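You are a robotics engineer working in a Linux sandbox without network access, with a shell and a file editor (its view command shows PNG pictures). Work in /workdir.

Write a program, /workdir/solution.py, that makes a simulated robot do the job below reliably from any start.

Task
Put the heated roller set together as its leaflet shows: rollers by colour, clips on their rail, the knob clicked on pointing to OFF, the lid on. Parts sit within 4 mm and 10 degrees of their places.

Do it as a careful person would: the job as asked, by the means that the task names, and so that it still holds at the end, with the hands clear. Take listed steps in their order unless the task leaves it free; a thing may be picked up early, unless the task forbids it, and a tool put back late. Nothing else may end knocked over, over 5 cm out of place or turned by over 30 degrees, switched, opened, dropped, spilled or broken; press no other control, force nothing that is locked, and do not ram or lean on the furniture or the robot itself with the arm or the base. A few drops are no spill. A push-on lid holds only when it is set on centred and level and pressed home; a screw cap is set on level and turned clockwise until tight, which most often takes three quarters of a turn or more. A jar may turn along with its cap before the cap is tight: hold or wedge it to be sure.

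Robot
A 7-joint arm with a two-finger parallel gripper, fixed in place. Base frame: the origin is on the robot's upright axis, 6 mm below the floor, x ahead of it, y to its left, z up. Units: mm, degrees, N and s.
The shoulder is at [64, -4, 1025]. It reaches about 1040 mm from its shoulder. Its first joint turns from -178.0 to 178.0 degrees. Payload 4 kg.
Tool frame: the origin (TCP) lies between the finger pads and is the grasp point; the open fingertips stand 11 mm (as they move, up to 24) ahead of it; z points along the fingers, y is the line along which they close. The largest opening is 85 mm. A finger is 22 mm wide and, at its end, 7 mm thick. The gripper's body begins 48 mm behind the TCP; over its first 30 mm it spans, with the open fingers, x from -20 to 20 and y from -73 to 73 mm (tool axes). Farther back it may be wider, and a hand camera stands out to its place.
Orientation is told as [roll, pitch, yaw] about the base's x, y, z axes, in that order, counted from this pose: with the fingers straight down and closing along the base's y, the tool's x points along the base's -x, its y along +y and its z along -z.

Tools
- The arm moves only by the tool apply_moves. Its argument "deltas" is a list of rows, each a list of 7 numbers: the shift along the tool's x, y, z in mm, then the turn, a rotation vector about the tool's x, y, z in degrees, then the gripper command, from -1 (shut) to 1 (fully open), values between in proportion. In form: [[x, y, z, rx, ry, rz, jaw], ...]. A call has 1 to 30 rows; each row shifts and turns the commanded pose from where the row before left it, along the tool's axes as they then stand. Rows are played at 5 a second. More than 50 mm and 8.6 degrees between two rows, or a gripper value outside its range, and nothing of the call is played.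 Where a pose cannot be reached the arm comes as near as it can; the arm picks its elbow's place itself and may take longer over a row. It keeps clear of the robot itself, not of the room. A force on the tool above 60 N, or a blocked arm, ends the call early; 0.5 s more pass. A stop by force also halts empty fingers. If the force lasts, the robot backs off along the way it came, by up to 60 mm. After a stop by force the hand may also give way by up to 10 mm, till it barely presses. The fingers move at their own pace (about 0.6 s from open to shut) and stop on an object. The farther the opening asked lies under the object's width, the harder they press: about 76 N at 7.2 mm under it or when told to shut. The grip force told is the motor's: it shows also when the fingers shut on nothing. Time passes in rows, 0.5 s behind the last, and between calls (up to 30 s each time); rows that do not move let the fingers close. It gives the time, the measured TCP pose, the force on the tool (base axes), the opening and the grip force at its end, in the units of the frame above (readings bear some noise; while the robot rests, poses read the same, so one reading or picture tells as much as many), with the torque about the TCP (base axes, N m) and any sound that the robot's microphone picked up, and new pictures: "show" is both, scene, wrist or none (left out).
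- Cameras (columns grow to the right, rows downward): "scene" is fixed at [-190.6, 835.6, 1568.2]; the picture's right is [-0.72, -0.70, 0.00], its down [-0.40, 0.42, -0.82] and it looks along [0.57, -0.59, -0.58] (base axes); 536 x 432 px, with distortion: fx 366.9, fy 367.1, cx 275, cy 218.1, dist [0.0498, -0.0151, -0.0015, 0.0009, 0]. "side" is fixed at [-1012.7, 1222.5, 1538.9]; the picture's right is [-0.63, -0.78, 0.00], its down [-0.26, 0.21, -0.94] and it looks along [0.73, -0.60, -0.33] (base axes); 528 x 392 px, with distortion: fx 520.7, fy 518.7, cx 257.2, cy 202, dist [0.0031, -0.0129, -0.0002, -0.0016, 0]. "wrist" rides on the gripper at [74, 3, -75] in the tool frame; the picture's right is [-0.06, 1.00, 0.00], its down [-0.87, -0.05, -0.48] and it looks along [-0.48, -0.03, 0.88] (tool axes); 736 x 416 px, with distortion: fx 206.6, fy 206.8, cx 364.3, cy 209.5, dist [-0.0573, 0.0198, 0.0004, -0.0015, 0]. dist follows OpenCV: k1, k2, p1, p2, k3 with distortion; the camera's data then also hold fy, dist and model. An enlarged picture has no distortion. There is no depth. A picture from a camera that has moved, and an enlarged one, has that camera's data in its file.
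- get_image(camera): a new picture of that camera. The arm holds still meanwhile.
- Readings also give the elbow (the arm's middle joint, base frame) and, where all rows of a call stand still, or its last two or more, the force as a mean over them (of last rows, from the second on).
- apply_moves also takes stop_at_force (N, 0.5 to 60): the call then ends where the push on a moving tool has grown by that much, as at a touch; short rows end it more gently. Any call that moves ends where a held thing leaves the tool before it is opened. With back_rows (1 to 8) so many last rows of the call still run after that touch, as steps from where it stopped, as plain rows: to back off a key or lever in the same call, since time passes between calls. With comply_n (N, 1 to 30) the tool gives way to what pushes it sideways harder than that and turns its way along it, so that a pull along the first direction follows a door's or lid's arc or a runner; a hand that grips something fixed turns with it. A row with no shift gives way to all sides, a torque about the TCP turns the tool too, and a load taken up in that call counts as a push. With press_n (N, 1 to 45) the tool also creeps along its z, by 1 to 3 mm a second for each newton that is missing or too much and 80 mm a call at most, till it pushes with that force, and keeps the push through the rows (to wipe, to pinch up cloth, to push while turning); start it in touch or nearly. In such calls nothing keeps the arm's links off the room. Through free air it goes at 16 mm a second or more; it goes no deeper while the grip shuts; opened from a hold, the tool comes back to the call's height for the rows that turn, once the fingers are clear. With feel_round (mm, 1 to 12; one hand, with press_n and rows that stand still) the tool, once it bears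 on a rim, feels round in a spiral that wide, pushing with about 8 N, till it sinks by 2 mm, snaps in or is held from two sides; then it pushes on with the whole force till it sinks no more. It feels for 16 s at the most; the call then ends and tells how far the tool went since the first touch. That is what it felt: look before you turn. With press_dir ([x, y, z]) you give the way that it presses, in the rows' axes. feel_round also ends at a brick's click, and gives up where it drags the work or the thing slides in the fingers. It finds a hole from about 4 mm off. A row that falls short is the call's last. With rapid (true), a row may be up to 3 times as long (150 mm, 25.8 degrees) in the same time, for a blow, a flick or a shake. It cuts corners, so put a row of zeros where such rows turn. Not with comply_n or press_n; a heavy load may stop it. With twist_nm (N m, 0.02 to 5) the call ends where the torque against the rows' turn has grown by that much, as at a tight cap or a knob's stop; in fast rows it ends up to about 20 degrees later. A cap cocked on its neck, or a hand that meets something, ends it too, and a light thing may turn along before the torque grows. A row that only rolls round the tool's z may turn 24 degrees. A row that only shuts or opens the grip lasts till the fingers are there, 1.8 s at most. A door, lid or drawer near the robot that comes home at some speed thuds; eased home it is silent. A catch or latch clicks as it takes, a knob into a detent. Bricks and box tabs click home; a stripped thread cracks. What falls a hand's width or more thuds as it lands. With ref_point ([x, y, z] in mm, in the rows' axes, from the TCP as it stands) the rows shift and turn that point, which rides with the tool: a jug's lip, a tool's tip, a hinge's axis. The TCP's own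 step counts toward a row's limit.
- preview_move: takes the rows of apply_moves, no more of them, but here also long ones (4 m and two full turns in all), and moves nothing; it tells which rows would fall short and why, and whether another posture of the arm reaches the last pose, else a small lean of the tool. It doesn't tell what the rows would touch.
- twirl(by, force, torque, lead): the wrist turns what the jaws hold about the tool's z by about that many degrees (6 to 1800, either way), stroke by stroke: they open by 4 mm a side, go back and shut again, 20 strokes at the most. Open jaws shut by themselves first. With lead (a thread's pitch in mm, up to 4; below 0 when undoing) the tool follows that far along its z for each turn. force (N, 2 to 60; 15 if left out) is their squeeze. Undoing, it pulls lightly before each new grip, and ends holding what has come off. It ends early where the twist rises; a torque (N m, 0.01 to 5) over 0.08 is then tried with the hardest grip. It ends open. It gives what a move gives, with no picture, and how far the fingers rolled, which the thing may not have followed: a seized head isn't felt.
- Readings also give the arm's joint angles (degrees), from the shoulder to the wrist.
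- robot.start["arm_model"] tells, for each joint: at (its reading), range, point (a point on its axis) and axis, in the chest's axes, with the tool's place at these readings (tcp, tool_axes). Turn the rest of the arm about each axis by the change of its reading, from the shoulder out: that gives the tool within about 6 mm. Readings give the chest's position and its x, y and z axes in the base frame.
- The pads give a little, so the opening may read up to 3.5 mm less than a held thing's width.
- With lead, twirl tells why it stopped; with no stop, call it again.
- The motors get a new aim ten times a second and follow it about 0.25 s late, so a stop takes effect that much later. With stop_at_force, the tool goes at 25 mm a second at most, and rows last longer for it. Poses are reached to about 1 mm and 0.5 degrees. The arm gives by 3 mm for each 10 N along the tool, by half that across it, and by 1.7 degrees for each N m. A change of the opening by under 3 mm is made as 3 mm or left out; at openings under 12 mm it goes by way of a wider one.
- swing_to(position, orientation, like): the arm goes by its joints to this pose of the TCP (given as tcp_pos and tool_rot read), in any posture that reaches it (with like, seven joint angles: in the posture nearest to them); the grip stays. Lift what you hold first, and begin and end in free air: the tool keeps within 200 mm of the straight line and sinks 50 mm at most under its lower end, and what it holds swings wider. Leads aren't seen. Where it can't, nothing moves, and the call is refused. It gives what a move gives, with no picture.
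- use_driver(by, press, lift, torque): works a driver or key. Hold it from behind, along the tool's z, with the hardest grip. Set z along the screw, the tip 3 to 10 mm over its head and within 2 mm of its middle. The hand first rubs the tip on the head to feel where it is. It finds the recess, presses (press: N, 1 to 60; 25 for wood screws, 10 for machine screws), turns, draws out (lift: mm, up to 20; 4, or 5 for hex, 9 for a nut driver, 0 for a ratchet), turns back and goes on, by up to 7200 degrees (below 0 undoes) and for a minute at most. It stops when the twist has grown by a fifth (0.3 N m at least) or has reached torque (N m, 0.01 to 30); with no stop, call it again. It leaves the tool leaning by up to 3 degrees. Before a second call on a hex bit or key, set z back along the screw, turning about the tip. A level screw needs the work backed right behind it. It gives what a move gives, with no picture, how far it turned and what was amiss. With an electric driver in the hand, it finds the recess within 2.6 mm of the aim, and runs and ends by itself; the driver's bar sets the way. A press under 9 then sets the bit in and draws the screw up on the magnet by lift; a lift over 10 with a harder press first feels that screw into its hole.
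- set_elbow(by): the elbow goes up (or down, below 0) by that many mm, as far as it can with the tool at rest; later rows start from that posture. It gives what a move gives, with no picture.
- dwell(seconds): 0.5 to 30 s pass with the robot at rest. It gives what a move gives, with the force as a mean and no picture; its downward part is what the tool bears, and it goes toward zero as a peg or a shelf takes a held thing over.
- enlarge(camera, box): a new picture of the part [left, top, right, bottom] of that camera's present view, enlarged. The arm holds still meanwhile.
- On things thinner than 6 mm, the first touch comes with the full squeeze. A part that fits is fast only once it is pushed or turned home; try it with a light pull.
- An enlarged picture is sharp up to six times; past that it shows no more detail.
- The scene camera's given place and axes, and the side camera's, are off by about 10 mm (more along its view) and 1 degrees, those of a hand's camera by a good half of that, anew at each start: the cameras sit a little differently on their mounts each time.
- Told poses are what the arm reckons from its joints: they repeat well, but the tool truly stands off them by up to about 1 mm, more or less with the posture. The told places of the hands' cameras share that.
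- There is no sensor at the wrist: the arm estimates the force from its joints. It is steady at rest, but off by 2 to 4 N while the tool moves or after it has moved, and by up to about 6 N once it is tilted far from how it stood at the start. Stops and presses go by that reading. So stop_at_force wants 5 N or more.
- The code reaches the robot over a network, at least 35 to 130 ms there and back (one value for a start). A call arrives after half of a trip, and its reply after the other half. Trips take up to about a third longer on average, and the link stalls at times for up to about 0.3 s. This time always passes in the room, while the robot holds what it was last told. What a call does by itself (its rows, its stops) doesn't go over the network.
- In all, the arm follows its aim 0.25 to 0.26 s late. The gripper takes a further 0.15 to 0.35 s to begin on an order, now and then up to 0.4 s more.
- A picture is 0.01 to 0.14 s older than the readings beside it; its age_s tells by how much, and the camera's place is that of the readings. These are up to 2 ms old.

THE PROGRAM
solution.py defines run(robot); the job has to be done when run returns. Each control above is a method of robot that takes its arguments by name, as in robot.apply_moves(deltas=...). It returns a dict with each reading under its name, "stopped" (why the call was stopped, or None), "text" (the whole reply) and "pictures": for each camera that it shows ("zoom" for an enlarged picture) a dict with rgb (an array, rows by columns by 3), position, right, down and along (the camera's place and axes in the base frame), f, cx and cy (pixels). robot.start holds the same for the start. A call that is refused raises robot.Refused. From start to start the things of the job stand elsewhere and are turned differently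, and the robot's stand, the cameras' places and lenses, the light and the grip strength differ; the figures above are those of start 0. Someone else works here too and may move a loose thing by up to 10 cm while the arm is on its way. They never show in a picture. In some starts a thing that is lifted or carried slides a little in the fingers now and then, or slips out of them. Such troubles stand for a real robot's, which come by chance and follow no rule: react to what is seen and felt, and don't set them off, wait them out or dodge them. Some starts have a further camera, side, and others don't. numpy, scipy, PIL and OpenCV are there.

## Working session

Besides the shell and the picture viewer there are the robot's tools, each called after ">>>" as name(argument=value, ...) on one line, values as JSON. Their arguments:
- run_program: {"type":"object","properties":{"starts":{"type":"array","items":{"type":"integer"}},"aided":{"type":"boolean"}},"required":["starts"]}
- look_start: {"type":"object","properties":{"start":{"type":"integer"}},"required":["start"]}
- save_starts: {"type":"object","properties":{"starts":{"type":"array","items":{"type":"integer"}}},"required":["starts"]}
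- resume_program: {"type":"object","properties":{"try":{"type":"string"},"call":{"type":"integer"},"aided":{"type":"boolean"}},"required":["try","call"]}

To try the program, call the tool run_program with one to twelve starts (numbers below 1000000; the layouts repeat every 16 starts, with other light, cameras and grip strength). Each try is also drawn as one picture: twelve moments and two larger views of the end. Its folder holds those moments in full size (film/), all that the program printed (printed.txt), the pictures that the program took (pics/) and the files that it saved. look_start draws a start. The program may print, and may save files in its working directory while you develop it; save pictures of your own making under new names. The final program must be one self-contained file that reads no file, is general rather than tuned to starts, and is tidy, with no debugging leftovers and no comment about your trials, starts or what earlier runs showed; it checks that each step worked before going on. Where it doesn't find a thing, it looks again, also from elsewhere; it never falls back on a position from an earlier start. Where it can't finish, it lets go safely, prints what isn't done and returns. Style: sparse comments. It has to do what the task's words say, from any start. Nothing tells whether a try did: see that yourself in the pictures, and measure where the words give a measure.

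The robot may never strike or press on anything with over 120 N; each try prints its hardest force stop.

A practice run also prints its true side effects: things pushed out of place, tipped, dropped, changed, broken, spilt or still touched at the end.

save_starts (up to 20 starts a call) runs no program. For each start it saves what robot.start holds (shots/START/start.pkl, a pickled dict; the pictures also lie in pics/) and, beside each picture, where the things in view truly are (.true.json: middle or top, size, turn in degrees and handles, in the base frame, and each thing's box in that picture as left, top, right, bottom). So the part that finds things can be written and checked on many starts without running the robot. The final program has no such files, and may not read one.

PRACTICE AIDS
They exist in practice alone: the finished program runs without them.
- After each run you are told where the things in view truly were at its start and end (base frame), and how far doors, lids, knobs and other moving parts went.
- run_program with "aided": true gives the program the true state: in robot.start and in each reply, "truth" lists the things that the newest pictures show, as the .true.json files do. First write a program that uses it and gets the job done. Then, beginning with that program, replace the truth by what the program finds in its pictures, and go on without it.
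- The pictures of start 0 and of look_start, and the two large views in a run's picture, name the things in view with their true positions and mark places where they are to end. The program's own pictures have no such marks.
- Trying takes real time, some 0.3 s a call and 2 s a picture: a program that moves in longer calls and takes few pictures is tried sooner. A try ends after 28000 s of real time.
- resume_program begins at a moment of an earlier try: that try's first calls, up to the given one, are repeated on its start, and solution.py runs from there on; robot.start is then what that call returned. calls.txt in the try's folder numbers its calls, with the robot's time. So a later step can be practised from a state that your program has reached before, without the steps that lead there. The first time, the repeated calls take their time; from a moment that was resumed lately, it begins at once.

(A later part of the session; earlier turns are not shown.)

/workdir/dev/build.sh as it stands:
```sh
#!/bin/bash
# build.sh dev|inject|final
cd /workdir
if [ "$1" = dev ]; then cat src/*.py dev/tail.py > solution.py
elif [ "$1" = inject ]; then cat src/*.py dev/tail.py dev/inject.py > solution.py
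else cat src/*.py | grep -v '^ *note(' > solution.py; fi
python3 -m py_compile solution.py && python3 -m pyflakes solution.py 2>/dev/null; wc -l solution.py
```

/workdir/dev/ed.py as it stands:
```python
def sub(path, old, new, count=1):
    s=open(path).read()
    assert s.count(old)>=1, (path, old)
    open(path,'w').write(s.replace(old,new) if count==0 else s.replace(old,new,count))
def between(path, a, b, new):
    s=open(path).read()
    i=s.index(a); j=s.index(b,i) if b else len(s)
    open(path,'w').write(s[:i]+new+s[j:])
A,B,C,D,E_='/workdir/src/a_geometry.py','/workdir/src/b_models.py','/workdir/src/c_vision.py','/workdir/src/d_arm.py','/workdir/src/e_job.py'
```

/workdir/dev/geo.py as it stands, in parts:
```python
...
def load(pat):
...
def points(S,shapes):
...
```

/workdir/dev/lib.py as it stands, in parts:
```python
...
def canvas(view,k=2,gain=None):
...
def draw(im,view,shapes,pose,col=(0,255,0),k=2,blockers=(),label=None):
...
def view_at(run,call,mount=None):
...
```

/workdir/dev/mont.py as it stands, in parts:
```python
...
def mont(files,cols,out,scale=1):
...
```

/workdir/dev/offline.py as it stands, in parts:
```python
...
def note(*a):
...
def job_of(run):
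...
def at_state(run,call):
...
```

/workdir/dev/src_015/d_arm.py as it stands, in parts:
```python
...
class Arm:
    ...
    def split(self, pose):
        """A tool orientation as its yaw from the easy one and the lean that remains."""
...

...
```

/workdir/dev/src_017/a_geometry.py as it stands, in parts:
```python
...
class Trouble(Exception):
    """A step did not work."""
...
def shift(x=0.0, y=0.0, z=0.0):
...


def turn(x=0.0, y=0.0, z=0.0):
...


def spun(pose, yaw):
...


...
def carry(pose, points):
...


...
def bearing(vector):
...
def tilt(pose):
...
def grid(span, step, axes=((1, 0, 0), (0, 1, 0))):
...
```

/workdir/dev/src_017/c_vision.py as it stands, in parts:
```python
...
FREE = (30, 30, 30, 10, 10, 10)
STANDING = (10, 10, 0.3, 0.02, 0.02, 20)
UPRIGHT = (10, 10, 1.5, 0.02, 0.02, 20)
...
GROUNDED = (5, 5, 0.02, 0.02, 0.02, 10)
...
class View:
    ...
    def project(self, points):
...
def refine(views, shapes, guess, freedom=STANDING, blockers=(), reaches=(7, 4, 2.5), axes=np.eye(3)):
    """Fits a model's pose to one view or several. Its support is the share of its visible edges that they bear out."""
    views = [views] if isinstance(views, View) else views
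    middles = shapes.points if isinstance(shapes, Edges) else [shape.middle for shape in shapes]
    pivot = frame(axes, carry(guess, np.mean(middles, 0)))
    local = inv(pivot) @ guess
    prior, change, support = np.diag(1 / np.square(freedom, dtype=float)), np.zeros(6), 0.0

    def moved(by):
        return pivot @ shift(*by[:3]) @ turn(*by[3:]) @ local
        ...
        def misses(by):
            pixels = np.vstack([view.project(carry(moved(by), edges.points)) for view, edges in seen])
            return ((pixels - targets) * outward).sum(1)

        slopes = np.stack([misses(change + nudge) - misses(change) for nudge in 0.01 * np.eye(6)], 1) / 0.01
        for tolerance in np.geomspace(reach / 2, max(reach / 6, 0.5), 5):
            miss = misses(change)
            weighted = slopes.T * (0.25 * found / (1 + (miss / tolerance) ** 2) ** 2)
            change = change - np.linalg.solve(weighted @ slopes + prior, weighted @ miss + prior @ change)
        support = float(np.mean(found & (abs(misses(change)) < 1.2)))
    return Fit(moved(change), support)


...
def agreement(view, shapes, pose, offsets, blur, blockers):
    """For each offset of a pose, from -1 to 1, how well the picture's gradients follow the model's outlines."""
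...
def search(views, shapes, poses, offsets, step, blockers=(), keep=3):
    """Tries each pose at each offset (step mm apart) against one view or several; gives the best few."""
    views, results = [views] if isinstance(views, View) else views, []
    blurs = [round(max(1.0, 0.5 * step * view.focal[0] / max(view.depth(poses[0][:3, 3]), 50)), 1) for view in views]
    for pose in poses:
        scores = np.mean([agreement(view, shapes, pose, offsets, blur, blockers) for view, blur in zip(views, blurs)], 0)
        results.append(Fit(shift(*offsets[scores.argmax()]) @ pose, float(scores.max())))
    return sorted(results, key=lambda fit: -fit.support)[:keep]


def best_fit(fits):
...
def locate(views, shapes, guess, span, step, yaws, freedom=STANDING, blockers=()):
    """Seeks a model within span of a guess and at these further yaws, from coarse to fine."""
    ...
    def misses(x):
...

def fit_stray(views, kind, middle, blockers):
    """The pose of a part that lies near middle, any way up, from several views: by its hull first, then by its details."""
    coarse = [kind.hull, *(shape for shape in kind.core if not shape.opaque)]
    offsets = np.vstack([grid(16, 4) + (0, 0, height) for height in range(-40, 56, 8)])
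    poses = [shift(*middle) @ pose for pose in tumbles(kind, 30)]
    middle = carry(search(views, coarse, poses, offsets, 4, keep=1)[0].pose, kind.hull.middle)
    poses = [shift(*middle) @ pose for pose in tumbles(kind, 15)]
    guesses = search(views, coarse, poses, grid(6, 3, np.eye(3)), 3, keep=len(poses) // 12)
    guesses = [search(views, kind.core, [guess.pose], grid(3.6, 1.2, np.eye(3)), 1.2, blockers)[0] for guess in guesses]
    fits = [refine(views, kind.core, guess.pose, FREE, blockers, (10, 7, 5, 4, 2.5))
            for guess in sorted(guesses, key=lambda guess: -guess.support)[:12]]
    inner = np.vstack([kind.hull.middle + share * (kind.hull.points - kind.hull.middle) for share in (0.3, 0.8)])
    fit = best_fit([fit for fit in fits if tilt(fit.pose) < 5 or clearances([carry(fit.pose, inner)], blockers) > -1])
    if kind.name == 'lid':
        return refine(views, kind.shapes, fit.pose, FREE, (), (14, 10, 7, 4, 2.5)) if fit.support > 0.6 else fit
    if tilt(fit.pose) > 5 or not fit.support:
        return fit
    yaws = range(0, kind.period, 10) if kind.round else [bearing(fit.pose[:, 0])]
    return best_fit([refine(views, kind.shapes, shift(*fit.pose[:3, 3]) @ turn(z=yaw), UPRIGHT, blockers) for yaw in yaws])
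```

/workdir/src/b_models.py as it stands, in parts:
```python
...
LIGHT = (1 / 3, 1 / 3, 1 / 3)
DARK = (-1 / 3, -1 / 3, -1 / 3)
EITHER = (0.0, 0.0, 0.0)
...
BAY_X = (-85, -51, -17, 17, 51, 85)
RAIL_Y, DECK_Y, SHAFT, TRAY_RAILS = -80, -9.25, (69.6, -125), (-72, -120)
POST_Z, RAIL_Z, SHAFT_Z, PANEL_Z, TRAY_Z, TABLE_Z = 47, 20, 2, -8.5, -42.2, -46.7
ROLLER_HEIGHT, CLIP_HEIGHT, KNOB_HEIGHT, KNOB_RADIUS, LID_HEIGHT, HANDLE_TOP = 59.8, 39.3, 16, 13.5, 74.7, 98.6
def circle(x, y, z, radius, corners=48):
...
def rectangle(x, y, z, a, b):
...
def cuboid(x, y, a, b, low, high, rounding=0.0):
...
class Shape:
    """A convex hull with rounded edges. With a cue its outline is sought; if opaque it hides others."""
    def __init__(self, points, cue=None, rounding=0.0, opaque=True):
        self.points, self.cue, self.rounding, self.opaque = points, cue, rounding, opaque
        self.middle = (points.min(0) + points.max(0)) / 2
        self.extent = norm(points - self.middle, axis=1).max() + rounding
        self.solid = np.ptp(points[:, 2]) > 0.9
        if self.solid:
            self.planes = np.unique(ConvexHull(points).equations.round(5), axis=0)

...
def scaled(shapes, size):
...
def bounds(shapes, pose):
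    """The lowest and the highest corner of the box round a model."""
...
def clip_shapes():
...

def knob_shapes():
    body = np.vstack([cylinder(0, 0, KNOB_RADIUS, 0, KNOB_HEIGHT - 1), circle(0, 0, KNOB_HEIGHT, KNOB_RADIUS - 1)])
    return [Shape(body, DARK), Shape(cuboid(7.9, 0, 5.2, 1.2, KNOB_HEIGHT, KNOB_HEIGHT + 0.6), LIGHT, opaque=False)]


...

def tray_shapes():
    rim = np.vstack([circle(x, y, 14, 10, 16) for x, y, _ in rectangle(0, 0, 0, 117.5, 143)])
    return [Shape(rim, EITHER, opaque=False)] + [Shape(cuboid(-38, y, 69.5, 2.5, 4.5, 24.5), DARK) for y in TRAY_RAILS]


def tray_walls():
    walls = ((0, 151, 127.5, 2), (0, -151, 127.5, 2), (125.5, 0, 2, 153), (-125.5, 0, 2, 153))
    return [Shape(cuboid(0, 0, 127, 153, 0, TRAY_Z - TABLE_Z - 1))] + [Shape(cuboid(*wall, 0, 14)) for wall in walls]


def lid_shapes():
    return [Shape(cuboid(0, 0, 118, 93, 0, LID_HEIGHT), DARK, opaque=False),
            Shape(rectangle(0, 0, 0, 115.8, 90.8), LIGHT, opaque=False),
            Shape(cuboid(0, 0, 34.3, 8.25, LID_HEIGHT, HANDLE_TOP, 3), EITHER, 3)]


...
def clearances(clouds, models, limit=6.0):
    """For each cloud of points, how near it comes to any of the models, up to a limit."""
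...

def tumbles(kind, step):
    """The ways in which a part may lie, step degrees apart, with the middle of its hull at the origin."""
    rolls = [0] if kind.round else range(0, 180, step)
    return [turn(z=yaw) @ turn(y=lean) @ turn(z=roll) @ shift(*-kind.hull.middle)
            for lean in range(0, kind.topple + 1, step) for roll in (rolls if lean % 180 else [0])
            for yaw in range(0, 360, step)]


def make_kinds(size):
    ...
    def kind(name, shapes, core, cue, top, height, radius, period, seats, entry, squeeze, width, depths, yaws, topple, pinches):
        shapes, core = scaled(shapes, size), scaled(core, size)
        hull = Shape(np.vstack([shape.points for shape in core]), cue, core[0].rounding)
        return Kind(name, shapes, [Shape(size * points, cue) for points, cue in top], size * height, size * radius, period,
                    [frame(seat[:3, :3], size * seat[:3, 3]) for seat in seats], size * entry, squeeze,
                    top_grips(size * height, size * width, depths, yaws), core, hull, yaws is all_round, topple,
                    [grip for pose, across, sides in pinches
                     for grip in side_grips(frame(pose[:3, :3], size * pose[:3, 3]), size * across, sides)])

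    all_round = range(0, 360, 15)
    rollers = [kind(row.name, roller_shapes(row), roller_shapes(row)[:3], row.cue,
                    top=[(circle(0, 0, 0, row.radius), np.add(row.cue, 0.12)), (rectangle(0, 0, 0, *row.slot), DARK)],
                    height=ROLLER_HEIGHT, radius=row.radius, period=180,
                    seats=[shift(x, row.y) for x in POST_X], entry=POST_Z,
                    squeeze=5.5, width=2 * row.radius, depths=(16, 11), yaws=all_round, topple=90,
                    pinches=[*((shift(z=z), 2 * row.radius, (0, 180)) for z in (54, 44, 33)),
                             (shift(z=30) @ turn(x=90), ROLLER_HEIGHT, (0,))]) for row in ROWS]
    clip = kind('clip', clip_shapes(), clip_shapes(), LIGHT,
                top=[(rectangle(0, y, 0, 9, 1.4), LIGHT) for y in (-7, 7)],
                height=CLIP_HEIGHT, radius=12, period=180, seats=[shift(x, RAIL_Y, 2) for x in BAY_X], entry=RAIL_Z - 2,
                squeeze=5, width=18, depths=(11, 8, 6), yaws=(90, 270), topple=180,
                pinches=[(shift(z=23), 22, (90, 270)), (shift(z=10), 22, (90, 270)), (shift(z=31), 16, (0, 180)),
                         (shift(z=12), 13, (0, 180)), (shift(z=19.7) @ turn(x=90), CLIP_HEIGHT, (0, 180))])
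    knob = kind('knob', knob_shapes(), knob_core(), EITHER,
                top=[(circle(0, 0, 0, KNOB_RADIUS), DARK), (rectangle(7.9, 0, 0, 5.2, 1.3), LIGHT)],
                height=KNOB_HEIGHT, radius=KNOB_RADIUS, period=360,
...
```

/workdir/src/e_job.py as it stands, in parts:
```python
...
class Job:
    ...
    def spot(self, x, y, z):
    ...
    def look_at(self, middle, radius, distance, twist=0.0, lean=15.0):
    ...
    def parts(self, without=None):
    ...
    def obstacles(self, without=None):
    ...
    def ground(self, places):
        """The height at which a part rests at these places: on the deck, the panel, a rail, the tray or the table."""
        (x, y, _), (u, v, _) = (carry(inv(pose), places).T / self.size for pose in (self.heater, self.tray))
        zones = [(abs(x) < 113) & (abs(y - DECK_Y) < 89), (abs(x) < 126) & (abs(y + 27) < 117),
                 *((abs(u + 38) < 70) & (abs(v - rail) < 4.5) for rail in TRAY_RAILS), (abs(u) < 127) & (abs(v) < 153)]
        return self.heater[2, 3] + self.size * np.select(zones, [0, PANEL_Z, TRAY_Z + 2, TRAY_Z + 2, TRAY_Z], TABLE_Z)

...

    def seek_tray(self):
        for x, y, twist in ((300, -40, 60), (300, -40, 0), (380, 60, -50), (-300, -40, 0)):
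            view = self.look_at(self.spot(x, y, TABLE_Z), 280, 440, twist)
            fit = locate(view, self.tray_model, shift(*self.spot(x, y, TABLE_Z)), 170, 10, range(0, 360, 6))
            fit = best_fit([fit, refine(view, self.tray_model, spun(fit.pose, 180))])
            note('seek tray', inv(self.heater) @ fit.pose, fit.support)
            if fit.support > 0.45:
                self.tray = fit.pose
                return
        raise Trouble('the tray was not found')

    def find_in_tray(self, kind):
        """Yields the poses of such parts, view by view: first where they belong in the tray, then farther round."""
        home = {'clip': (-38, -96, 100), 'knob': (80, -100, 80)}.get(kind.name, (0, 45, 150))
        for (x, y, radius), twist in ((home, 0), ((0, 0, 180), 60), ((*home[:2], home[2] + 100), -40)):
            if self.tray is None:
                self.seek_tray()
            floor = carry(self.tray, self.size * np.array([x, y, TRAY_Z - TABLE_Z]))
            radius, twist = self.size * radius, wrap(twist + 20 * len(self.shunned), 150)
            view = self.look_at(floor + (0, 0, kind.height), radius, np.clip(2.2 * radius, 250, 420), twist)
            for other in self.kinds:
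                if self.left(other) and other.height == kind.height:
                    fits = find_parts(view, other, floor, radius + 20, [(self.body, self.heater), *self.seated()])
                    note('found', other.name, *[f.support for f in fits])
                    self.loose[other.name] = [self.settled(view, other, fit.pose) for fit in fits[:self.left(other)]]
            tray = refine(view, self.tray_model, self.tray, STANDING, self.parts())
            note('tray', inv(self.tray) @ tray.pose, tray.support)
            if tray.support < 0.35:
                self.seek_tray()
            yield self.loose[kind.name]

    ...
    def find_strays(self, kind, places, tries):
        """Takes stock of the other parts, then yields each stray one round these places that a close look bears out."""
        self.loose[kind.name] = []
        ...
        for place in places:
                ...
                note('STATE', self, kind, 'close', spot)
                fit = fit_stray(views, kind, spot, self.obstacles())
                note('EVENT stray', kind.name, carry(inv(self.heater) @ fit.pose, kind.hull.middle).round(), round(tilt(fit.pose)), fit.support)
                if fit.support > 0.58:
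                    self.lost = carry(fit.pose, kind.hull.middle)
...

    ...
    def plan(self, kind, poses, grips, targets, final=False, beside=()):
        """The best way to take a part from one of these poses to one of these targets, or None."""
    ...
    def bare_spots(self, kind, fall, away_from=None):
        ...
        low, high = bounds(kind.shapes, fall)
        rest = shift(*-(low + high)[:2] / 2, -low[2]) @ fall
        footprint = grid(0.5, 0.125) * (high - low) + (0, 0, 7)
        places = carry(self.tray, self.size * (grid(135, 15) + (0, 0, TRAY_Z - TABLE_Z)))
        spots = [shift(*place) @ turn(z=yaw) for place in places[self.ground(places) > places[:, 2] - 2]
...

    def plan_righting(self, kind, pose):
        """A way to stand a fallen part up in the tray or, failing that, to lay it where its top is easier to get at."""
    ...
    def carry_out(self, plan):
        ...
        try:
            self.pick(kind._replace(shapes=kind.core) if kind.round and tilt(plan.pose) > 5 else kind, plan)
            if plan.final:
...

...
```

View /tmp/m.png

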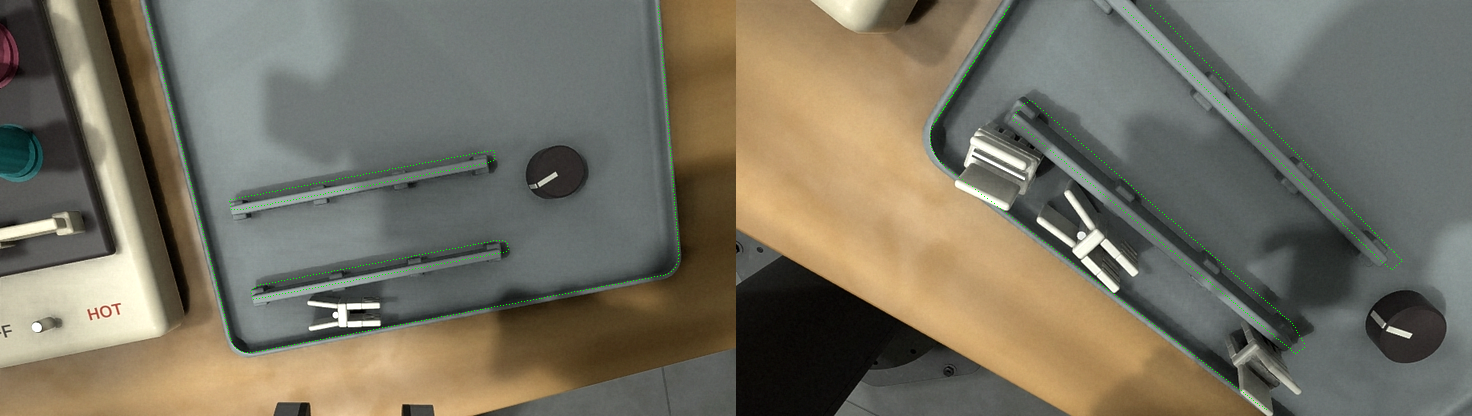

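```bash
cd /workdir && cat > /tmp/e.py <<'E'
exec(open('/workdir/dev/ed.py').read())
sub(B,"(69.6, -125), (-72, -120)","(69.6, -125), (-74.5, -123)")
between(B,'def tray_shapes():','def lid_shapes','''def tray_shapes():
    rim = np.vstack([circle(x, y, 15.7, 10, 16) for x, y, _ in rectangle(0, 0, 0, 117.5, 143)])
    return [Shape(rim, EITHER, opaque=False)] + [Shape(cuboid(-40, y, 69.5, 2.5, 4.5, 24), EITHER) for y in TRAY_RAILS]


def tray_walls():
    walls = ((0, 154.5, 131, 2), (0, -154.5, 131, 2), (129, 0, 2, 156), (-129, 0, 2, 156))
    return [Shape(cuboid(0, 0, 127, 153, -50, TRAY_Z - TABLE_Z - 1))] + [Shape(cuboid(*wall, 0, 16)) for wall in walls]


''')
sub(E_,"abs(u + 38) < 70","abs(u + 40) < 70")
sub(C,"clearances([carry(fit.pose, inner)], blockers) > -1]","clearances([carry(fit.pose, inner)], blockers) > -2.6]")
sub(E_,'''            tray = refine(view, self.tray_model, self.tray, STANDING, self.parts())
            note('tray', inv(self.tray) @ tray.pose, tray.support)
            if tray.support < 0.35:
''','''            tray = refine(view, self.tray_model, self.tray, GROUNDED, self.parts(), (10, 6, 4, 2.5))
            note('tray', inv(self.tray) @ tray.pose, tray.support)
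            if tray.support > 0.55:
                self.tray = tray.pose
            elif tray.support < 0.35:
''')
E
python3 /tmp/e.py; dev/build.sh inject; cat > /tmp/t.py <<'E'
exec(open('/workdir/dev/offline.py').read())
import glob
for run in sorted(glob.glob('/workdir/runs/01[278]*')):
    job,log=job_of(run); fits=pickle.load(open(run+'/fits.pkl','rb')); s=job.size
    calls=[f[0] for f in fits if f[1]=='find_in_tray']
    first=[i+1 for i,l in enumerate(log[:calls[0]-1]) if l[0]=='enlarge'][-1]
    view=view_at(run,first); out=[]
    fit = locate(view, job.tray_model, shift(*job.spot(300, -40, TABLE_Z)), 170, 10, range(0, 360, 6))
    alt=refine(view, job.tray_model, spun(fit.pose, 180)); tray=best_fit([fit,alt]).pose; t0=tray
    for c in calls[:19:2]:
        f=refine(view_at(run,c),job.tray_model,tray,GROUNDED,(),(10,6,4,2.5)); out.append('%.2f'%f.support)
        if f.support>0.55: tray=f.pose
    print(run[-11:],'%.2f %.2f'%(fit.support,alt.support),(inv(job.tray)@t0)[:2,3].round(),round(bearing((inv(job.tray)@t0)[:,0])),(inv(t0)@tray)[:2,3].round(),*out)
E
python3 /tmp/t.py
```

```text
1545 solution.py
012_start10 0.47 0.43 [-31.  17.] -88 [-0. -0.] 0.36 0.33 0.37 0.39 0.38 0.34 0.37 0.37 0.32 0.25
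012_start11 0.46 0.35 [-50. -33.] -94 [-0.  0.] 0.31 0.30 0.27 0.27 0.27 0.25 0.27 0.18 0.17 0.12
012_start12 0.88 0.65 [ 0. -0.] 0 [2. 0.] 0.71 0.76 0.78 0.82 0.83 0.86 0.83 0.83 0.82 0.74
012_start13 0.50 0.43 [  0. -41.] 0 [1. 0.] 0.59 0.57 0.63 0.63 0.63 0.64 0.42 0.42 0.44 0.74
012_start14 0.71 0.70 [2. 1.] -1 [-0. -2.] 0.87 0.74 0.77 0.79 0.77 0.78 0.76 0.78 0.80 0.77
012_start15 0.73 0.69 [1. 3.] 0 [ 1. -5.] 0.78 0.86 0.86 0.87 0.89 0.89 0.79 0.79 0.82 0.81
012_start17 0.89 0.68 [ 0. -0.] 0 [ 0. -2.] 0.85 0.88 0.92 0.93 0.91 0.94 0.91 0.94
012_start18 0.89 0.71 [ 1. -0.] 0 [ 0. -0.] 0.83 0.85 0.86 0.87 0.86 0.88 0.84 0.82 0.82 0.82
012_start19 0.88 0.70 [-0. -0.] 0 [1. 1.] 0.85 0.88 0.89 0.88 0.93 0.94 0.81 0.79 0.83 0.78
/012_start9 0.62 0.55 [-0.  4.] -1 [-0. -5.] 0.58 0.56 0.49 0.47 0.57 0.59 0.58 0.44 0.45 0.44
017_start20 0.86 0.65 [ 0. -1.] 1 [-1. -0.] 0.84 0.92 0.92 0.92 0.89 0.92 0.95 0.84 0.83 0.84
017_start21 0.81 0.59 [-3.  4.] 1 [-0. -5.] 0.77 0.71 0.75 0.76 0.65 0.77 0.75 0.75 0.82 0.83
017_start23 0.88 0.68 [-0. 41.] -1 [-0. -0.] 0.86 0.88 0.86 0.90 0.89 0.90 0.91 0.76 0.78 0.79
017_start24 0.91 0.71 [ 1. -1.] 0 [0. 0.] 0.84 0.85 0.88 0.88 0.88 0.92 0.93 0.84 0.84 0.84
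017_start25 0.53 0.59 [-0.  3.] -1 [ -0. -10.] 0.56 0.55 0.55 0.56 0.55 0.63 0.63 0.51 0.51 0.54
017_start26 0.73 0.62 [ 1. -0.] 0 [ 1. -0.] 0.82 0.89 0.90 0.91 0.90 0.90 0.82 0.82 0.82 0.62
017_start28 0.76 0.64 [0. 4.] 0 [-0. -4.] 0.82 0.72 0.72 0.77 0.77 0.78 0.78 0.84 0.82 0.82
017_start29 0.55 0.48 [  1. -40.] 0 [ 0. -1.] 0.60 0.62 0.59 0.68 0.66 0.70 0.65 0.48 0.52 0.44
017_start34 0.56 0.56 [-21. -23.] 90 [-0. -0.] 0.40 0.37 0.41 0.29 0.33 0.33 0.37 0.38 0.39 0.41
017_start35 0.85 0.65 [3. 0.] 1 [-4.  0.] 0.88 0.87 0.86 0.87 0.91 0.93 0.82 0.82 0.82 0.81
/018_start3 0.86 0.70 [ 1. -1.] 0 [-0.  0.] 0.87 0.88 0.91 0.90 0.92 0.92 0.82 0.84 0.84 0.85
```

```bash
cd /workdir && cat > /tmp/t.py <<'E'
exec(open('/workdir/dev/offline.py').read())
import glob,time
def model(s,cue,rail,outer):
    m=tray_shapes()
    out=np.vstack([circle(x, y, 14, 13.5, 16) for x, y, _ in rectangle(0, 0, 0, 117.5, 143)])
    return scaled([m[0]]+([Shape(out,cue,opaque=False)] if outer else [])+[Shape(r.points,rail) for r in m[1:]],s)
BLUE=(-1.,0,1.)
for run in sorted(glob.glob('/workdir/runs/01[267]*'))[int(sys.argv[1])::2]:
    job,log=job_of(run); fits=pickle.load(open(run+'/fits.pkl','rb')); s=job.size
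    calls=[f[0] for f in fits if f[1]=='find_in_tray']
    first=[i+1 for i,l in enumerate(log[:calls[0]-1]) if l[0]=='enlarge'][-1]
    view=view_at(run,first); out=[]; ref=None
    for m,step in ((model(s,BLUE,DARK,1),6),(model(s,BLUE,DARK,1),10),(model(s,EITHER,DARK,1),6),(model(s,EITHER,DARK,0),6),(model(s,EITHER,EITHER,0),6)):
        fit = locate(view, m, shift(*job.spot(300, -40, TABLE_Z)), 170, step, range(0, 360, 6 if step>6 else 4))
        alt=refine(view, m, spun(fit.pose, 180)); b=best_fit([fit,alt]); p=inv(job.heater)@b.pose
        out.append('| %3.0f %4.0f %4.0f %.2f %.2f'%(p[0,3],p[1,3],bearing(p[:,0]),b.support,min(fit.support,alt.support)))
    print(run[-2:],*out,flush=True)
E
export OMP_NUM_THREADS=1; python3 /tmp/t.py 0 > /tmp/o0 & python3 /tmp/t.py 1 > /tmp/o1; wait; cat /tmp/o0 /tmp/o1 | sed 's/ 0\./ ./g; s/  */ /g'
```

```text
10 | 261 -29 -2 .70 .66 | 261 -29 -2 .70 .66 | 261 -26 -2 .64 .60 | 261 -25 -2 .74 .64 | 261 -29 -2 .85 .66
12 | 252 -110 -14 .64 .56 | 252 -110 -14 .65 .57 | 252 -110 -15 .58 .49 | 252 -110 -14 .73 .62 | 252 -110 -14 .88 .65
14 | 288 -25 7 .64 .53 | 288 -25 7 .59 .53 | 289 -23 6 .61 .49 | 287 -21 7 .79 .65 | 287 -21 7 .81 .70
17 | 282 -28 -13 .63 .59 | 282 -28 -13 .63 .59 | 283 -25 -13 .59 .45 | 283 -28 -13 .71 .63 | 283 -28 -13 .87 .68
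19 | 255 -12 -1 .59 .53 | 256 -12 -0 .57 .53 | 256 -9 -0 .57 .44 | 256 -12 -0 .74 .66 | 256 -12 -0 .88 .70
27 | 299 -15 4 .64 .59 | 299 -15 4 .64 .59 | 299 -15 4 .57 .52 | 300 -15 4 .71 .62 | 300 -15 4 .88 .64
21 | 257 -101 -6 .55 .44 | 256 -99 -5 .53 .50 | 258 -101 -6 .59 .48 | 257 -101 -6 .69 .57 | 257 -102 -6 .75 .56
24 | 274 -53 3 .63 .58 | 274 -53 3 .63 .58 | 274 -53 3 .65 .58 | 274 -53 3 .74 .65 | 274 -53 3 .91 .71
26 | 260 -30 -2 .70 .67 | 260 -30 -2 .70 .67 | 260 -27 -2 .63 .50 | 260 -26 -2 .72 .60 | 260 -30 -2 .84 .62
29 | 282 -23 9 .62 .58 | 282 -23 9 .62 .58 | 282 -26 9 .55 .53 | 282 -23 9 .74 .65 | 282 -23 9 .91 .69
35 | 253 -12 -0 .64 .59 | 253 -12 -0 .64 .59 | 254 -11 -2 .57 .46 | 254 -12 -0 .72 .65 | 254 -12 -0 .87 .66
11 | 298 -16 4 .63 .58 | 298 -16 4 .63 .58 | 298 -12 4 .53 .50 | 299 -16 4 .66 .59 | 299 -16 4 .83 .57
13 | 282 -22 9 .49 .44 | 282 -22 9 .49 .43 | 281 -19 8 .54 .41 | 281 -18 9 .69 .60 | 282 -22 9 .80 .62
15 | 306 -13 2 .72 .69 | 306 -13 2 .71 .69 | 306 -9 2 .66 .60 | 306 -9 2 .69 .65 | 306 -13 2 .79 .69
18 | 245 12 0 .62 .58 | 245 12 0 .62 .58 | 245 9 0 .57 .52 | 245 12 0 .73 .67 | 245 12 0 .89 .71
t9 | 292 -7 -176 .55 .55 | 292 -4 4 .55 .54 | 292 1 4 .49 .48 | 295 -43 4 .60 .50 | 292 -4 4 .80 .66
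20 | 289 -88 1 .59 .55 | 289 -84 0 .69 .54 | 290 -84 0 .58 .49 | 289 -83 1 .86 .61 | 289 -88 1 .87 .65
23 | 275 -35 8 .68 .63 | 275 -35 8 .68 .63 | 275 -31 8 .60 .56 | 276 -35 8 .71 .64 | 276 -35 8 .88 .68
25 | 292 -8 4 .54 .52 | 292 -5 4 .53 .52 | 263 12 -86 .42 .41 | 295 -43 4 .59 .48 | 293 -8 4 .79 .66
28 | 246 -122 -16 .54 .50 | 246 -122 -16 .54 .50 | 247 -121 -16 .56 .47 | 247 -122 -16 .70 .63 | 246 -122 -16 .86 .64
34 | 246 10 -0 .56 .53 | 246 10 -0 .56 .53 | 247 10 -0 .50 .45 | 247 10 -0 .71 .66 | 247 10 -0 .86 .71
```

```bash
cd /workdir && cat > /tmp/e.py <<'E'
exec(open('/workdir/dev/ed.py').read())
between(E_,'    def seek_tray(','    def find_in_tray','''    def seek_tray(self):
        best = best_fit([])
        for x, y, twist, enough in ((300, -40, 60, 0.72), (300, -40, 0, 0.64), (380, 60, -50, 0.56), (-300, -40, 0, 0.48)):
            view = self.look_at(self.spot(x, y, TABLE_Z), 280, 440, twist)
            fit = locate(view, self.tray_model, shift(*self.spot(x, y, TABLE_Z)), 170, 6, range(0, 360, 4))
            best = best_fit([best, fit, refine(view, self.tray_model, spun(fit.pose, 180))])
            note('seek tray', inv(self.heater) @ best.pose, best.support)
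            if best.support > enough:
                self.tray = best.pose
                return
        raise Trouble('the tray was not found')

''')
sub(E_,"elif tray.support < 0.35:","elif tray.support < 0.45:")
E
python3 /tmp/e.py; dev/build.sh inject; cat > dev/stray.py <<'E'
exec(open('/workdir/dev/offline.py').read())
import time
_r=refine; F=[]
def refine(*a,**k):
    f=_r(*a,**k); F.append(f); return f
ims=[]
for a in sys.argv[1:]:
    run,call=a.split(':')
    job,kind,spot,views=at_state(run,int(call))
    job.tray=_r(views,job.tray_model,job.tray,GROUNDED,(),(14,10,6,4,2.5)).pose if int(run[:3])<19 else job.tray
    F.clear(); t=time.time(); fit=fit_stray(views,kind,spot,job.obstacles()); print(a,round(time.time()-t),'s')
    for f in [fit]+sorted(F,key=lambda f:-f.support)[:4]: print('  ',carry(inv(job.heater)@f.pose,kind.hull.middle).round(),(inv(job.heater)@f.pose)[:3,2].round(2),(inv(job.heater)@f.pose)[:3,0].round(2),round(f.support,2))
    if fit.support>0.5 and tilt(fit.pose)>5 and kind.side_grips: job.plan_righting(kind,fit.pose)
    for v in views:
        im=canvas(v,2); draw(im,v,kind.shapes,fit.pose,k=2); p=(v.project(spot)*2).astype(int)
        ims.append(cv2.copyMakeBorder(im,200,200,200,200,0)[p[1]+50:p[1]+350,p[0]+50:p[0]+350])
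mont(ims,4,'/tmp/m.png')
E
python3 dev/stray.py 018_3:289 018_3:349
```

```text
1546 solution.py
018_3:289 26 s
   [ 199. -143.  -29.] [-0.97  0.1  -0.23] [ 0.19 -0.27 -0.94] 0.56
   [ 194. -143.  -35.] [-0.99  0.13 -0.02] [ 0.   -0.14 -0.99] 0.65
   [ 197. -144.  -36.] [-0.9   0.06 -0.43] [ 0.4  -0.27 -0.88] 0.59
   [ 199. -143.  -29.] [-0.97  0.1  -0.23] [ 0.19 -0.27 -0.94] 0.56
   [ 195. -142.  -28.] [-0.96  0.2   0.21] [-0.24 -0.17 -0.95] 0.56
018_3:349 22 s
   [  70. -586. -705.] [0. 0. 1.] [0.74 0.67 0.  ] 0.0
   [ 193. -147.  -50.] [-0.67  0.28  0.69] [-0.72 -0.04 -0.69] 0.62
   [ 195. -145.  -41.] [-0.95  0.11 -0.29] [ 0.25 -0.25 -0.94] 0.6
   [ 194. -147.  -48.] [-0.79  0.32  0.52] [-0.57 -0.09 -0.81] 0.6
   [ 191. -147.  -45.] [-0.63  0.37  0.69] [-0.76 -0.08 -0.65] 0.58
```

View /tmp/m.png

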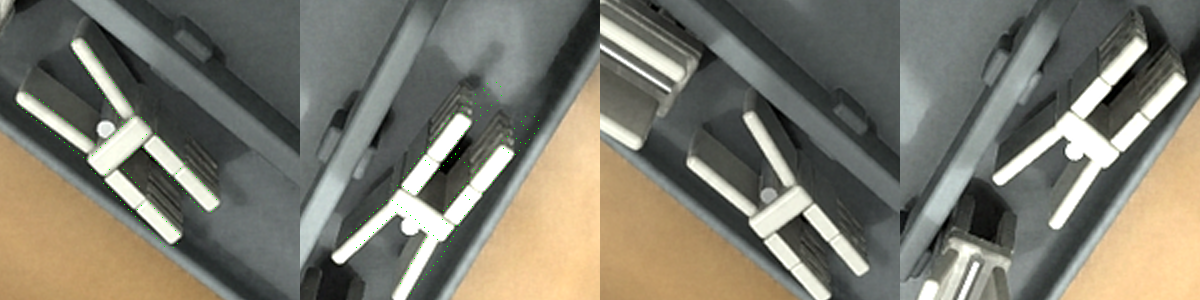

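```bash
cd /workdir && cat > /tmp/e.py <<'E'
exec(open('/workdir/dev/ed.py').read())
sub(B,"self.solid = np.ptp(points[:, 2]) > 0.9","self.solid = np.ptp(points, axis=0).min() > 0.9")
sub(B,"def knob_shapes():","""def clip_core():
    profiles = [((11, 0, 18.3), (11, 0, 22.3), 6.5)]
    for side in (-1, 1):
        profiles += [((11, side * 4.8, 0.4), (11, side * 4.8, 18.3), 1.6),
                     ((9, side * 4.75, 22.3), (9, side * 7.4, CLIP_HEIGHT), 1.3)]
    ends = [np.vstack([rectangle(end * x, y, z, 0, half) for x, y, z in line]) for *line, half in profiles for end in (-1, 1)]
    return clip_shapes() + [Shape(points, LIGHT, opaque=False) for points in ends]


def knob_shapes():""")
sub(B,"clip_shapes(), clip_shapes(), LIGHT","clip_shapes(), clip_core(), LIGHT")
E
python3 /tmp/e.py; dev/build.sh inject; sed -i 's/draw(im,v,kind.shapes/draw(im,v,kind.core/' dev/stray.py; python3 dev/stray.py 018_3:289 018_3:349; grep -h "EVENT stray clip" runs/01[48]*/notes.txt | awk '$NF>0.45' | cut -c1-80
```

```text
1555 solution.py
018_3:289 39 s
   [  71. -586. -705.] [0. 0. 1.] [0.74 0.67 0.  ] 0.0
   [ 194. -145.  -39.] [-0.95  0.09 -0.3 ] [ 0.27 -0.24 -0.93] 0.62
   [ 183. -143.  -51.] [-0.68  0.23  0.69] [-0.67  0.17 -0.72] 0.58
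   [ 192. -145.  -42.] [-0.98  0.15 -0.11] [ 0.07 -0.24 -0.97] 0.55
   [ 189. -143.  -37.] [-0.83  0.26  0.49] [-0.52 -0.06 -0.85] 0.52
018_3:349 42 s
   [ 198. -141.  -29.] [-0.98  0.17 -0.06] [ 0.06 -0.01 -1.  ] 0.65
   [ 192. -144.  -37.] [-0.95  0.22  0.21] [-0.25 -0.19 -0.95] 0.7
   [ 192. -144.  -36.] [-0.95  0.23  0.22] [-0.27 -0.2  -0.94] 0.68
   [ 198. -141.  -29.] [-0.98  0.17 -0.06] [ 0.06 -0.01 -1.  ] 0.65
   [ 197. -144.  -36.] [-0.95  0.1  -0.28] [ 0.26 -0.22 -0.94] 0.63
```

```bash
cd /workdir && cat > /tmp/e.py <<'E'
exec(open('/workdir/dev/ed.py').read())
sub(C,"scores = np.mean([agreement(","scores = np.min([agreement(")
sub(C,"        support = float(np.mean(found & (abs(misses(change)) < 1.2)))\n","""        ends = np.cumsum([len(edges.points) for _, edges in seen])[:-1]
        support = min(map(np.mean, np.split(found & (abs(misses(change)) < 1.2), ends)))
""")
sub(C,"Its support is the share of its visible edges that they bear out.","Its support is the share of its edges that the worst view bears out.")
E
python3 /tmp/e.py; dev/build.sh inject; export OMP_NUM_THREADS=1; python3 dev/stray.py 018_3:349 > /tmp/o0 & python3 dev/stray.py 018_3:289 016_27:206; wait; cat /tmp/o0
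```

```text
1556 solution.py
018_3:289 41 s
   [ 191. -144.  -56.] [0. 0. 1.] [-1.    0.05  0.  ] 0.0
   [ 196. -144.  -35.] [-0.96  0.2   0.17] [-0.2  -0.15 -0.97] 0.57
   [ 194. -143.  -48.] [ 0.93 -0.29 -0.23] [0.36 0.61 0.7 ] 0.52
   [ 196. -149.  -51.] [ 0.62 -0.3  -0.72] [0.77 0.05 0.64] 0.43
   [ 184. -150.  -52.] [-0.94 -0.22 -0.28] [ 0.32 -0.19 -0.93] 0.41
016_27:206 3 s
   [371. 100. -29.] [ 1.   -0.02  0.01] [ 0.01  0.03 -1.  ] 0.59
   [371. 100. -29.] [ 1.   -0.02  0.01] [ 0.01  0.03 -1.  ] 0.59
   [371. 100. -29.] [ 1.   -0.01  0.02] [ 0.02  0.03 -1.  ] 0.58
   [371. 100. -29.] [-1.    0.02 -0.02] [ 0.02 -0.   -1.  ] 0.53
   [371. 100. -29.] [-0.99  0.07  0.14] [-0.14  0.03 -0.99] 0.39
plan False <-13.7 0.0 61.6 | 0.0 150.0 0.0> 1.50 3.37 5.00 3.54 <284.3 25.0 -38.7 | 0.0 0.0 20.3>
018_3:349 44 s
   [ 197. -141.  -29.] [-0.98  0.18 -0.04] [ 0.04 -0.   -1.  ] 0.58
   [ 197. -141.  -29.] [-0.98  0.18 -0.04] [ 0.04 -0.   -1.  ] 0.58
   [ 192. -144.  -36.] [-0.96  0.22  0.19] [-0.23 -0.19 -0.95] 0.56
   [ 192. -144.  -36.] [-0.95  0.23  0.22] [-0.27 -0.2  -0.94] 0.55
   [ 195. -144.  -36.] [-0.99  0.17 -0.04] [ 0.   -0.24 -0.97] 0.55
```

```bash
cd /workdir && cat > /tmp/e.py <<'E'
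exec(open('/workdir/dev/ed.py').read())
between(B,"def clip_core():","def knob_shapes():",'''def clip_ends():
    profiles = [((11, 0, 18.3), (11, 0, 22.3), 6.5)]
    for side in (-1, 1):
        profiles += [((11, side * 4.8, 0.4), (11, side * 4.8, 18.3), 1.6),
                     ((9, side * 4.75, 22.3), (9, side * 7.4, CLIP_HEIGHT), 1.3)]
    ends = [np.vstack([rectangle(end * x, y, z, 0, half) for x, y, z in line]) for *line, half in profiles for end in (-1, 1)]
    return [Shape(cuboid(0, 0, 8, 12, -4, CLIP_HEIGHT + 4))] + [Shape(points, LIGHT, opaque=False) for points in ends]


''')
sub(B,"clip_core()","clip_ends()")
sub(B,"        hull = Shape(np.vstack([shape.points for shape in core]), cue, core[0].rounding)\n","        hull = Shape(np.vstack([shape.points for shape in core if shape.cue]), cue, core[0].rounding)\n")
sub(B,"def tumbles(kind, step):",'''def outlines(kind, pose):
    """The shapes by which a part is known in this pose."""
    return kind.core if (tilt(pose) > 5 if kind.round else abs(pose[2, 0]) > 0.8) else kind.shapes


def resting(kind, fall):
    """The pose of a part that is turned by fall and rests on the ground with its middle over the origin."""
    low, high = bounds(kind.shapes, fall)
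    return shift(*-(low + high)[:2] / 2, -low[2]) @ fall


def tumbles(kind, step):''')
between(C,"def fit_stray(",None,'''def fit_resting(views, kind, floor, blockers):
    """The pose of a part that rests near this place on level ground, on any of its faces."""
    fits = []
    for fall in (np.eye(4), turn(x=90), turn(y=90), turn(x=180))[:1 + kind.topple // 60]:
        poses = [shift(*floor) @ turn(z=yaw) @ resting(kind, fall) for yaw in range(0, 360, 8)]
        for guess in search(views, outlines(kind, fall), poses, grid(18, 1.5), 1.5):
            fits.append(refine(views, outlines(kind, fall), guess.pose, UPRIGHT, blockers))
    return best_fit(fits)


def fit_leaning(views, kind, middle, blockers):
    """The pose of a part that lies near middle at any angle: by its hull first, then by its details."""
    def details(pose):
        return kind.core if kind.name == 'lid' else outlines(kind, pose)

    coarse = [kind.hull, *(shape for shape in kind.core if kind.round and not shape.opaque)]
    offsets = np.vstack([grid(16, 4) + (0, 0, height) for height in range(-40, 56, 8)])
    poses = [shift(*middle) @ pose for pose in tumbles(kind, 30)]
    middle = carry(search(views, coarse, poses, offsets, 4, keep=1)[0].pose, kind.hull.middle)
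    poses = [shift(*middle) @ pose for pose in tumbles(kind, 15)]
    poses = [guess.pose for guess in search(views, coarse, poses, grid(6, 3, np.eye(3)), 3, keep=len(poses) // 12)]
    guesses = [search(views, details(pose), [pose], grid(3.6, 1.2, np.eye(3)), 1.2, blockers)[0] for pose in poses]
    fits = [refine(views, details(guess.pose), guess.pose, FREE, blockers, (10, 7, 5, 4, 2.5))
            for guess in sorted(guesses, key=lambda guess: -guess.support)[:12]]
    if kind.name == 'lid':
        return refine(views, kind.shapes, best_fit(fits).pose, FREE, (), (14, 10, 7, 4, 2.5))
    inner = np.vstack([kind.hull.middle + share * (kind.hull.points - kind.hull.middle) for share in (0.3, 0.8)])
    return best_fit([fit for fit in fits if tilt(fit.pose) > 5 and clearances([carry(fit.pose, inner)], blockers) > -2.6])


def fit_stray(views, kind, middle, ground, blockers):
    fit = fit_resting(views, kind, (*middle[:2], ground), blockers)
    if fit.support > 0.7:
        return fit
    leaning = fit_leaning(views, kind, middle, blockers)
    return leaning if leaning.support > fit.support + 0.08 else fit


''')
sub(E_,"fit_stray(views, kind, spot, self.obstacles())","fit_stray(views, kind, spot, self.ground(spot), self.obstacles())")
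sub(E_,"if fit.support > 0.58:","if fit.support > 0.52:")
sub(E_,"""        rest = shift(*-(low + high)[:2] / 2, -low[2]) @ fall
        footprint = grid(0.5, 0.125) * (high - low) + (0, 0, 7)
""","""        rest, footprint = resting(kind, fall), grid(0.5, 0.125) * (high - low) + (0, 0, 7)
""")
sub(E_,"kind._replace(shapes=kind.core) if kind.round and tilt(plan.pose) > 5 else kind","kind._replace(shapes=outlines(kind, plan.pose))")
E
python3 /tmp/e.py; dev/build.sh inject; sed -i 's/spot,job.obstacles/spot,job.ground(spot),job.obstacles/; s/\[:4\]: print/[1:3]: print/; s/kind.core,fit.pose/outlines(kind,fit.pose),fit.pose/' dev/stray.py; export OMP_NUM_THREADS=1; grep -h "EVENT stray" runs/014*/notes.txt runs/017*/notes.txt | awk '$NF>0.45' | grep -v roller | cut -c1-80;  python3 dev/stray.py 016_27:206 015_18:65 017_25:375 017_25:425 > /tmp/o0 & python3 dev/stray.py 018_3:289 018_3:349 018_3:293 018_3:297; wait; cat /tmp/o0
```

```text
1583 solution.py
[918] EVENT strays clip 130 [130.0, -108.0, -29.0] 125 0.56 [2.0, -66.0, 16.0] 9
[922] EVENT strays clip 20 standing
[926] EVENT strays clip 20 standing
[930] EVENT strays clip 20 standing
[1024] EVENT strays clip 130 [137.0, 122.0, -31.0] 54 0.60 [38.0, 67.0, 19.0] 55
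[1028] EVENT strays clip 20 standing
[1032] EVENT strays clip 20 standing
[1036] EVENT strays clip 20 standing
[1062] EVENT strays knob 130 [142.0, -139.0, -19.0] 88 0.88 [113.0, -88.0, -29.0
[1066] EVENT strays knob 20 standing
[1070] EVENT strays knob 20 standing
[1074] EVENT strays knob 20 standing
[1086] EVENT strays knob 130 [-3.0, 23.0, 7.0] 94 0.86 [120.0, -88.0, -22.0] 94 
[1090] EVENT strays knob 20 standing
[1094] EVENT strays knob 20 standing
[1098] EVENT strays knob 20 [93.0, -2.0, 2.0] 95 0.54 standing
[1119] EVENT strays lid 130 [9.0, 109.0, -1.0] 2 0.55 standing
[1123] EVENT strays lid 20 standing
[1137] EVENT strays lid 130 [17.0, -16.0, 46.0] 4 0.71 standing
[1141] EVENT strays lid 20 [6.0, -21.0, 59.0] 23 0.52 standing
[1143] EVENT strays lid 130 standing
[1145] EVENT strays lid 130 [257.0, -21.0, 23.0] 13 0.56 [441.0, 36.0, 29.0] 17 
[1149] EVENT strays lid 20 standing
[1153] EVENT strays lid 20 standing
[1155] EVENT strays lid 130 standing
[1157] EVENT strays lid 130 standing
[1159] EVENT strays lid 130 [42.0, -257.0, -4.0] 3 0.57 standing
[1163] EVENT strays lid 20 standing
[1165] EVENT strays lid 130 [635.0, 104.0, -7.0] 5 0.53 standing
[1169] EVENT strays lid 20 standing
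[1171] EVENT strays lid 130 [509.0, -59.0, 34.0] 21 0.56 standing
[1175] EVENT strays lid 20 standing
[1177] EVENT strays lid 130 standing
[1179] EVENT strays lid 130 standing
[375] EVENT stray knob [69.0, -124.0, 1.0] 0 0.58
[425] EVENT stray lid [-279.0, -30.0, 38.0] 0 0.98
018_3:289 36 s
   [ 197. -141.  -30.] [-0.99  0.15 -0.  ] [ 0.  0. -1.] 0.68
   [ 193. -140.  -30.] [-0.92  0.21  0.32] [ 0.31 -0.06  0.95] 0.67
   [ 198. -141.  -31.] [-0.99  0.13 -0.1 ] [ 0.1  -0.05 -0.99] 0.62
018_3:349 33 s
   [ 197. -141.  -29.] [-0.98  0.19 -0.  ] [ 0.  0. -1.] 0.62
   [ 203. -137.  -49.] [0.22 0.18 0.96] [-0.97  0.19  0.18] 0.73
   [ 204. -138.  -48.] [0.08 0.24 0.97] [-0.99  0.16  0.05] 0.67
018_3:293 36 s
   [ 189. -268.  -24.] [0. 0. 1.] [ 1.    0.03 -0.  ] 0.23
   [ 181. -268.  -25.] [-0. -0. -1.] [-1.   -0.01  0.  ] 0.23
   [ 182. -267.  -25.] [-0.  0. -1.] [-1.   -0.07  0.  ] 0.22
018_3:297 29 s
   [135. -71. -25.] [-0. -0. -1.] [-0.  1. -0.] 0.29
   [130. -63. -35.] [ 0.04  1.   -0.  ] [ 0. -0. -1.] 0.28
   [130. -62. -34.] [ 0.06 -1.    0.  ] [ 0. -0. -1.] 0.27
016_27:206 6 s
   [371. 100. -29.] [ 1.   -0.02  0.  ] [0.02 1.   0.  ] 0.65
   [371. 100. -29.] [ 1.   -0.06  0.  ] [0.06 1.   0.  ] 0.6
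   [371. 100. -29.] [ 1.   -0.02  0.01] [ 0.01  0.03 -1.  ] 0.59
plan False <-11.4 0.0 54.5 | 0.0 160.0 0.0> 1.30 3.14 5.00 3.47 <351.9 45.7 -38.7 | 0.0 0.0 -9.7>
015_18:65 3 s
   [195.  -3. -23.] [-0.98 -0.18 -0.  ] [ 0.18 -0.98 -0.  ] 0.84
   [195.  -3. -23.] [0.98 0.18 0.  ] [-0.18  0.98  0.  ] 0.84
   [195.  -3. -23.] [0.98 0.18 0.  ] [-0.18  0.98  0.  ] 0.84
plan False <-13.1 0.0 36.5 | 0.0 70.0 0.0> 3.10 -0.25 -99.00 -inf <177.7 75.9 -37.3 | -0.0 -0.0 -124.1>
plan False <-16.2 0.0 29.2 | 0.0 90.0 0.0> 2.10 5.00 5.00 4.90 <206.0 44.9 -21.5 | 93.5 49.6 -93.5>
017_25:375 11 s
   [  70. -124.    0.] [-0.  0. -1.] [0.19 0.98 0.  ] 0.5
   [  69. -124.    1.] [-0.  0. -1.] [-0.26  0.97  0.  ] 0.5
   [  69. -124.    1.] [-0.  0. -1.] [-0.75 -0.66 -0.  ] 0.49
017_25:425 2 s
   [-279.  -30.   38.] [0. 0. 1.] [ 1.    0.09 -0.  ] 0.98
   [-279.  -30.   38.] [0. 0. 1.] [ 1.    0.09 -0.  ] 0.98
   [-279.  -30.   38.] [-0.  0.  1.] [-1.   -0.09  0.  ] 0.98
```

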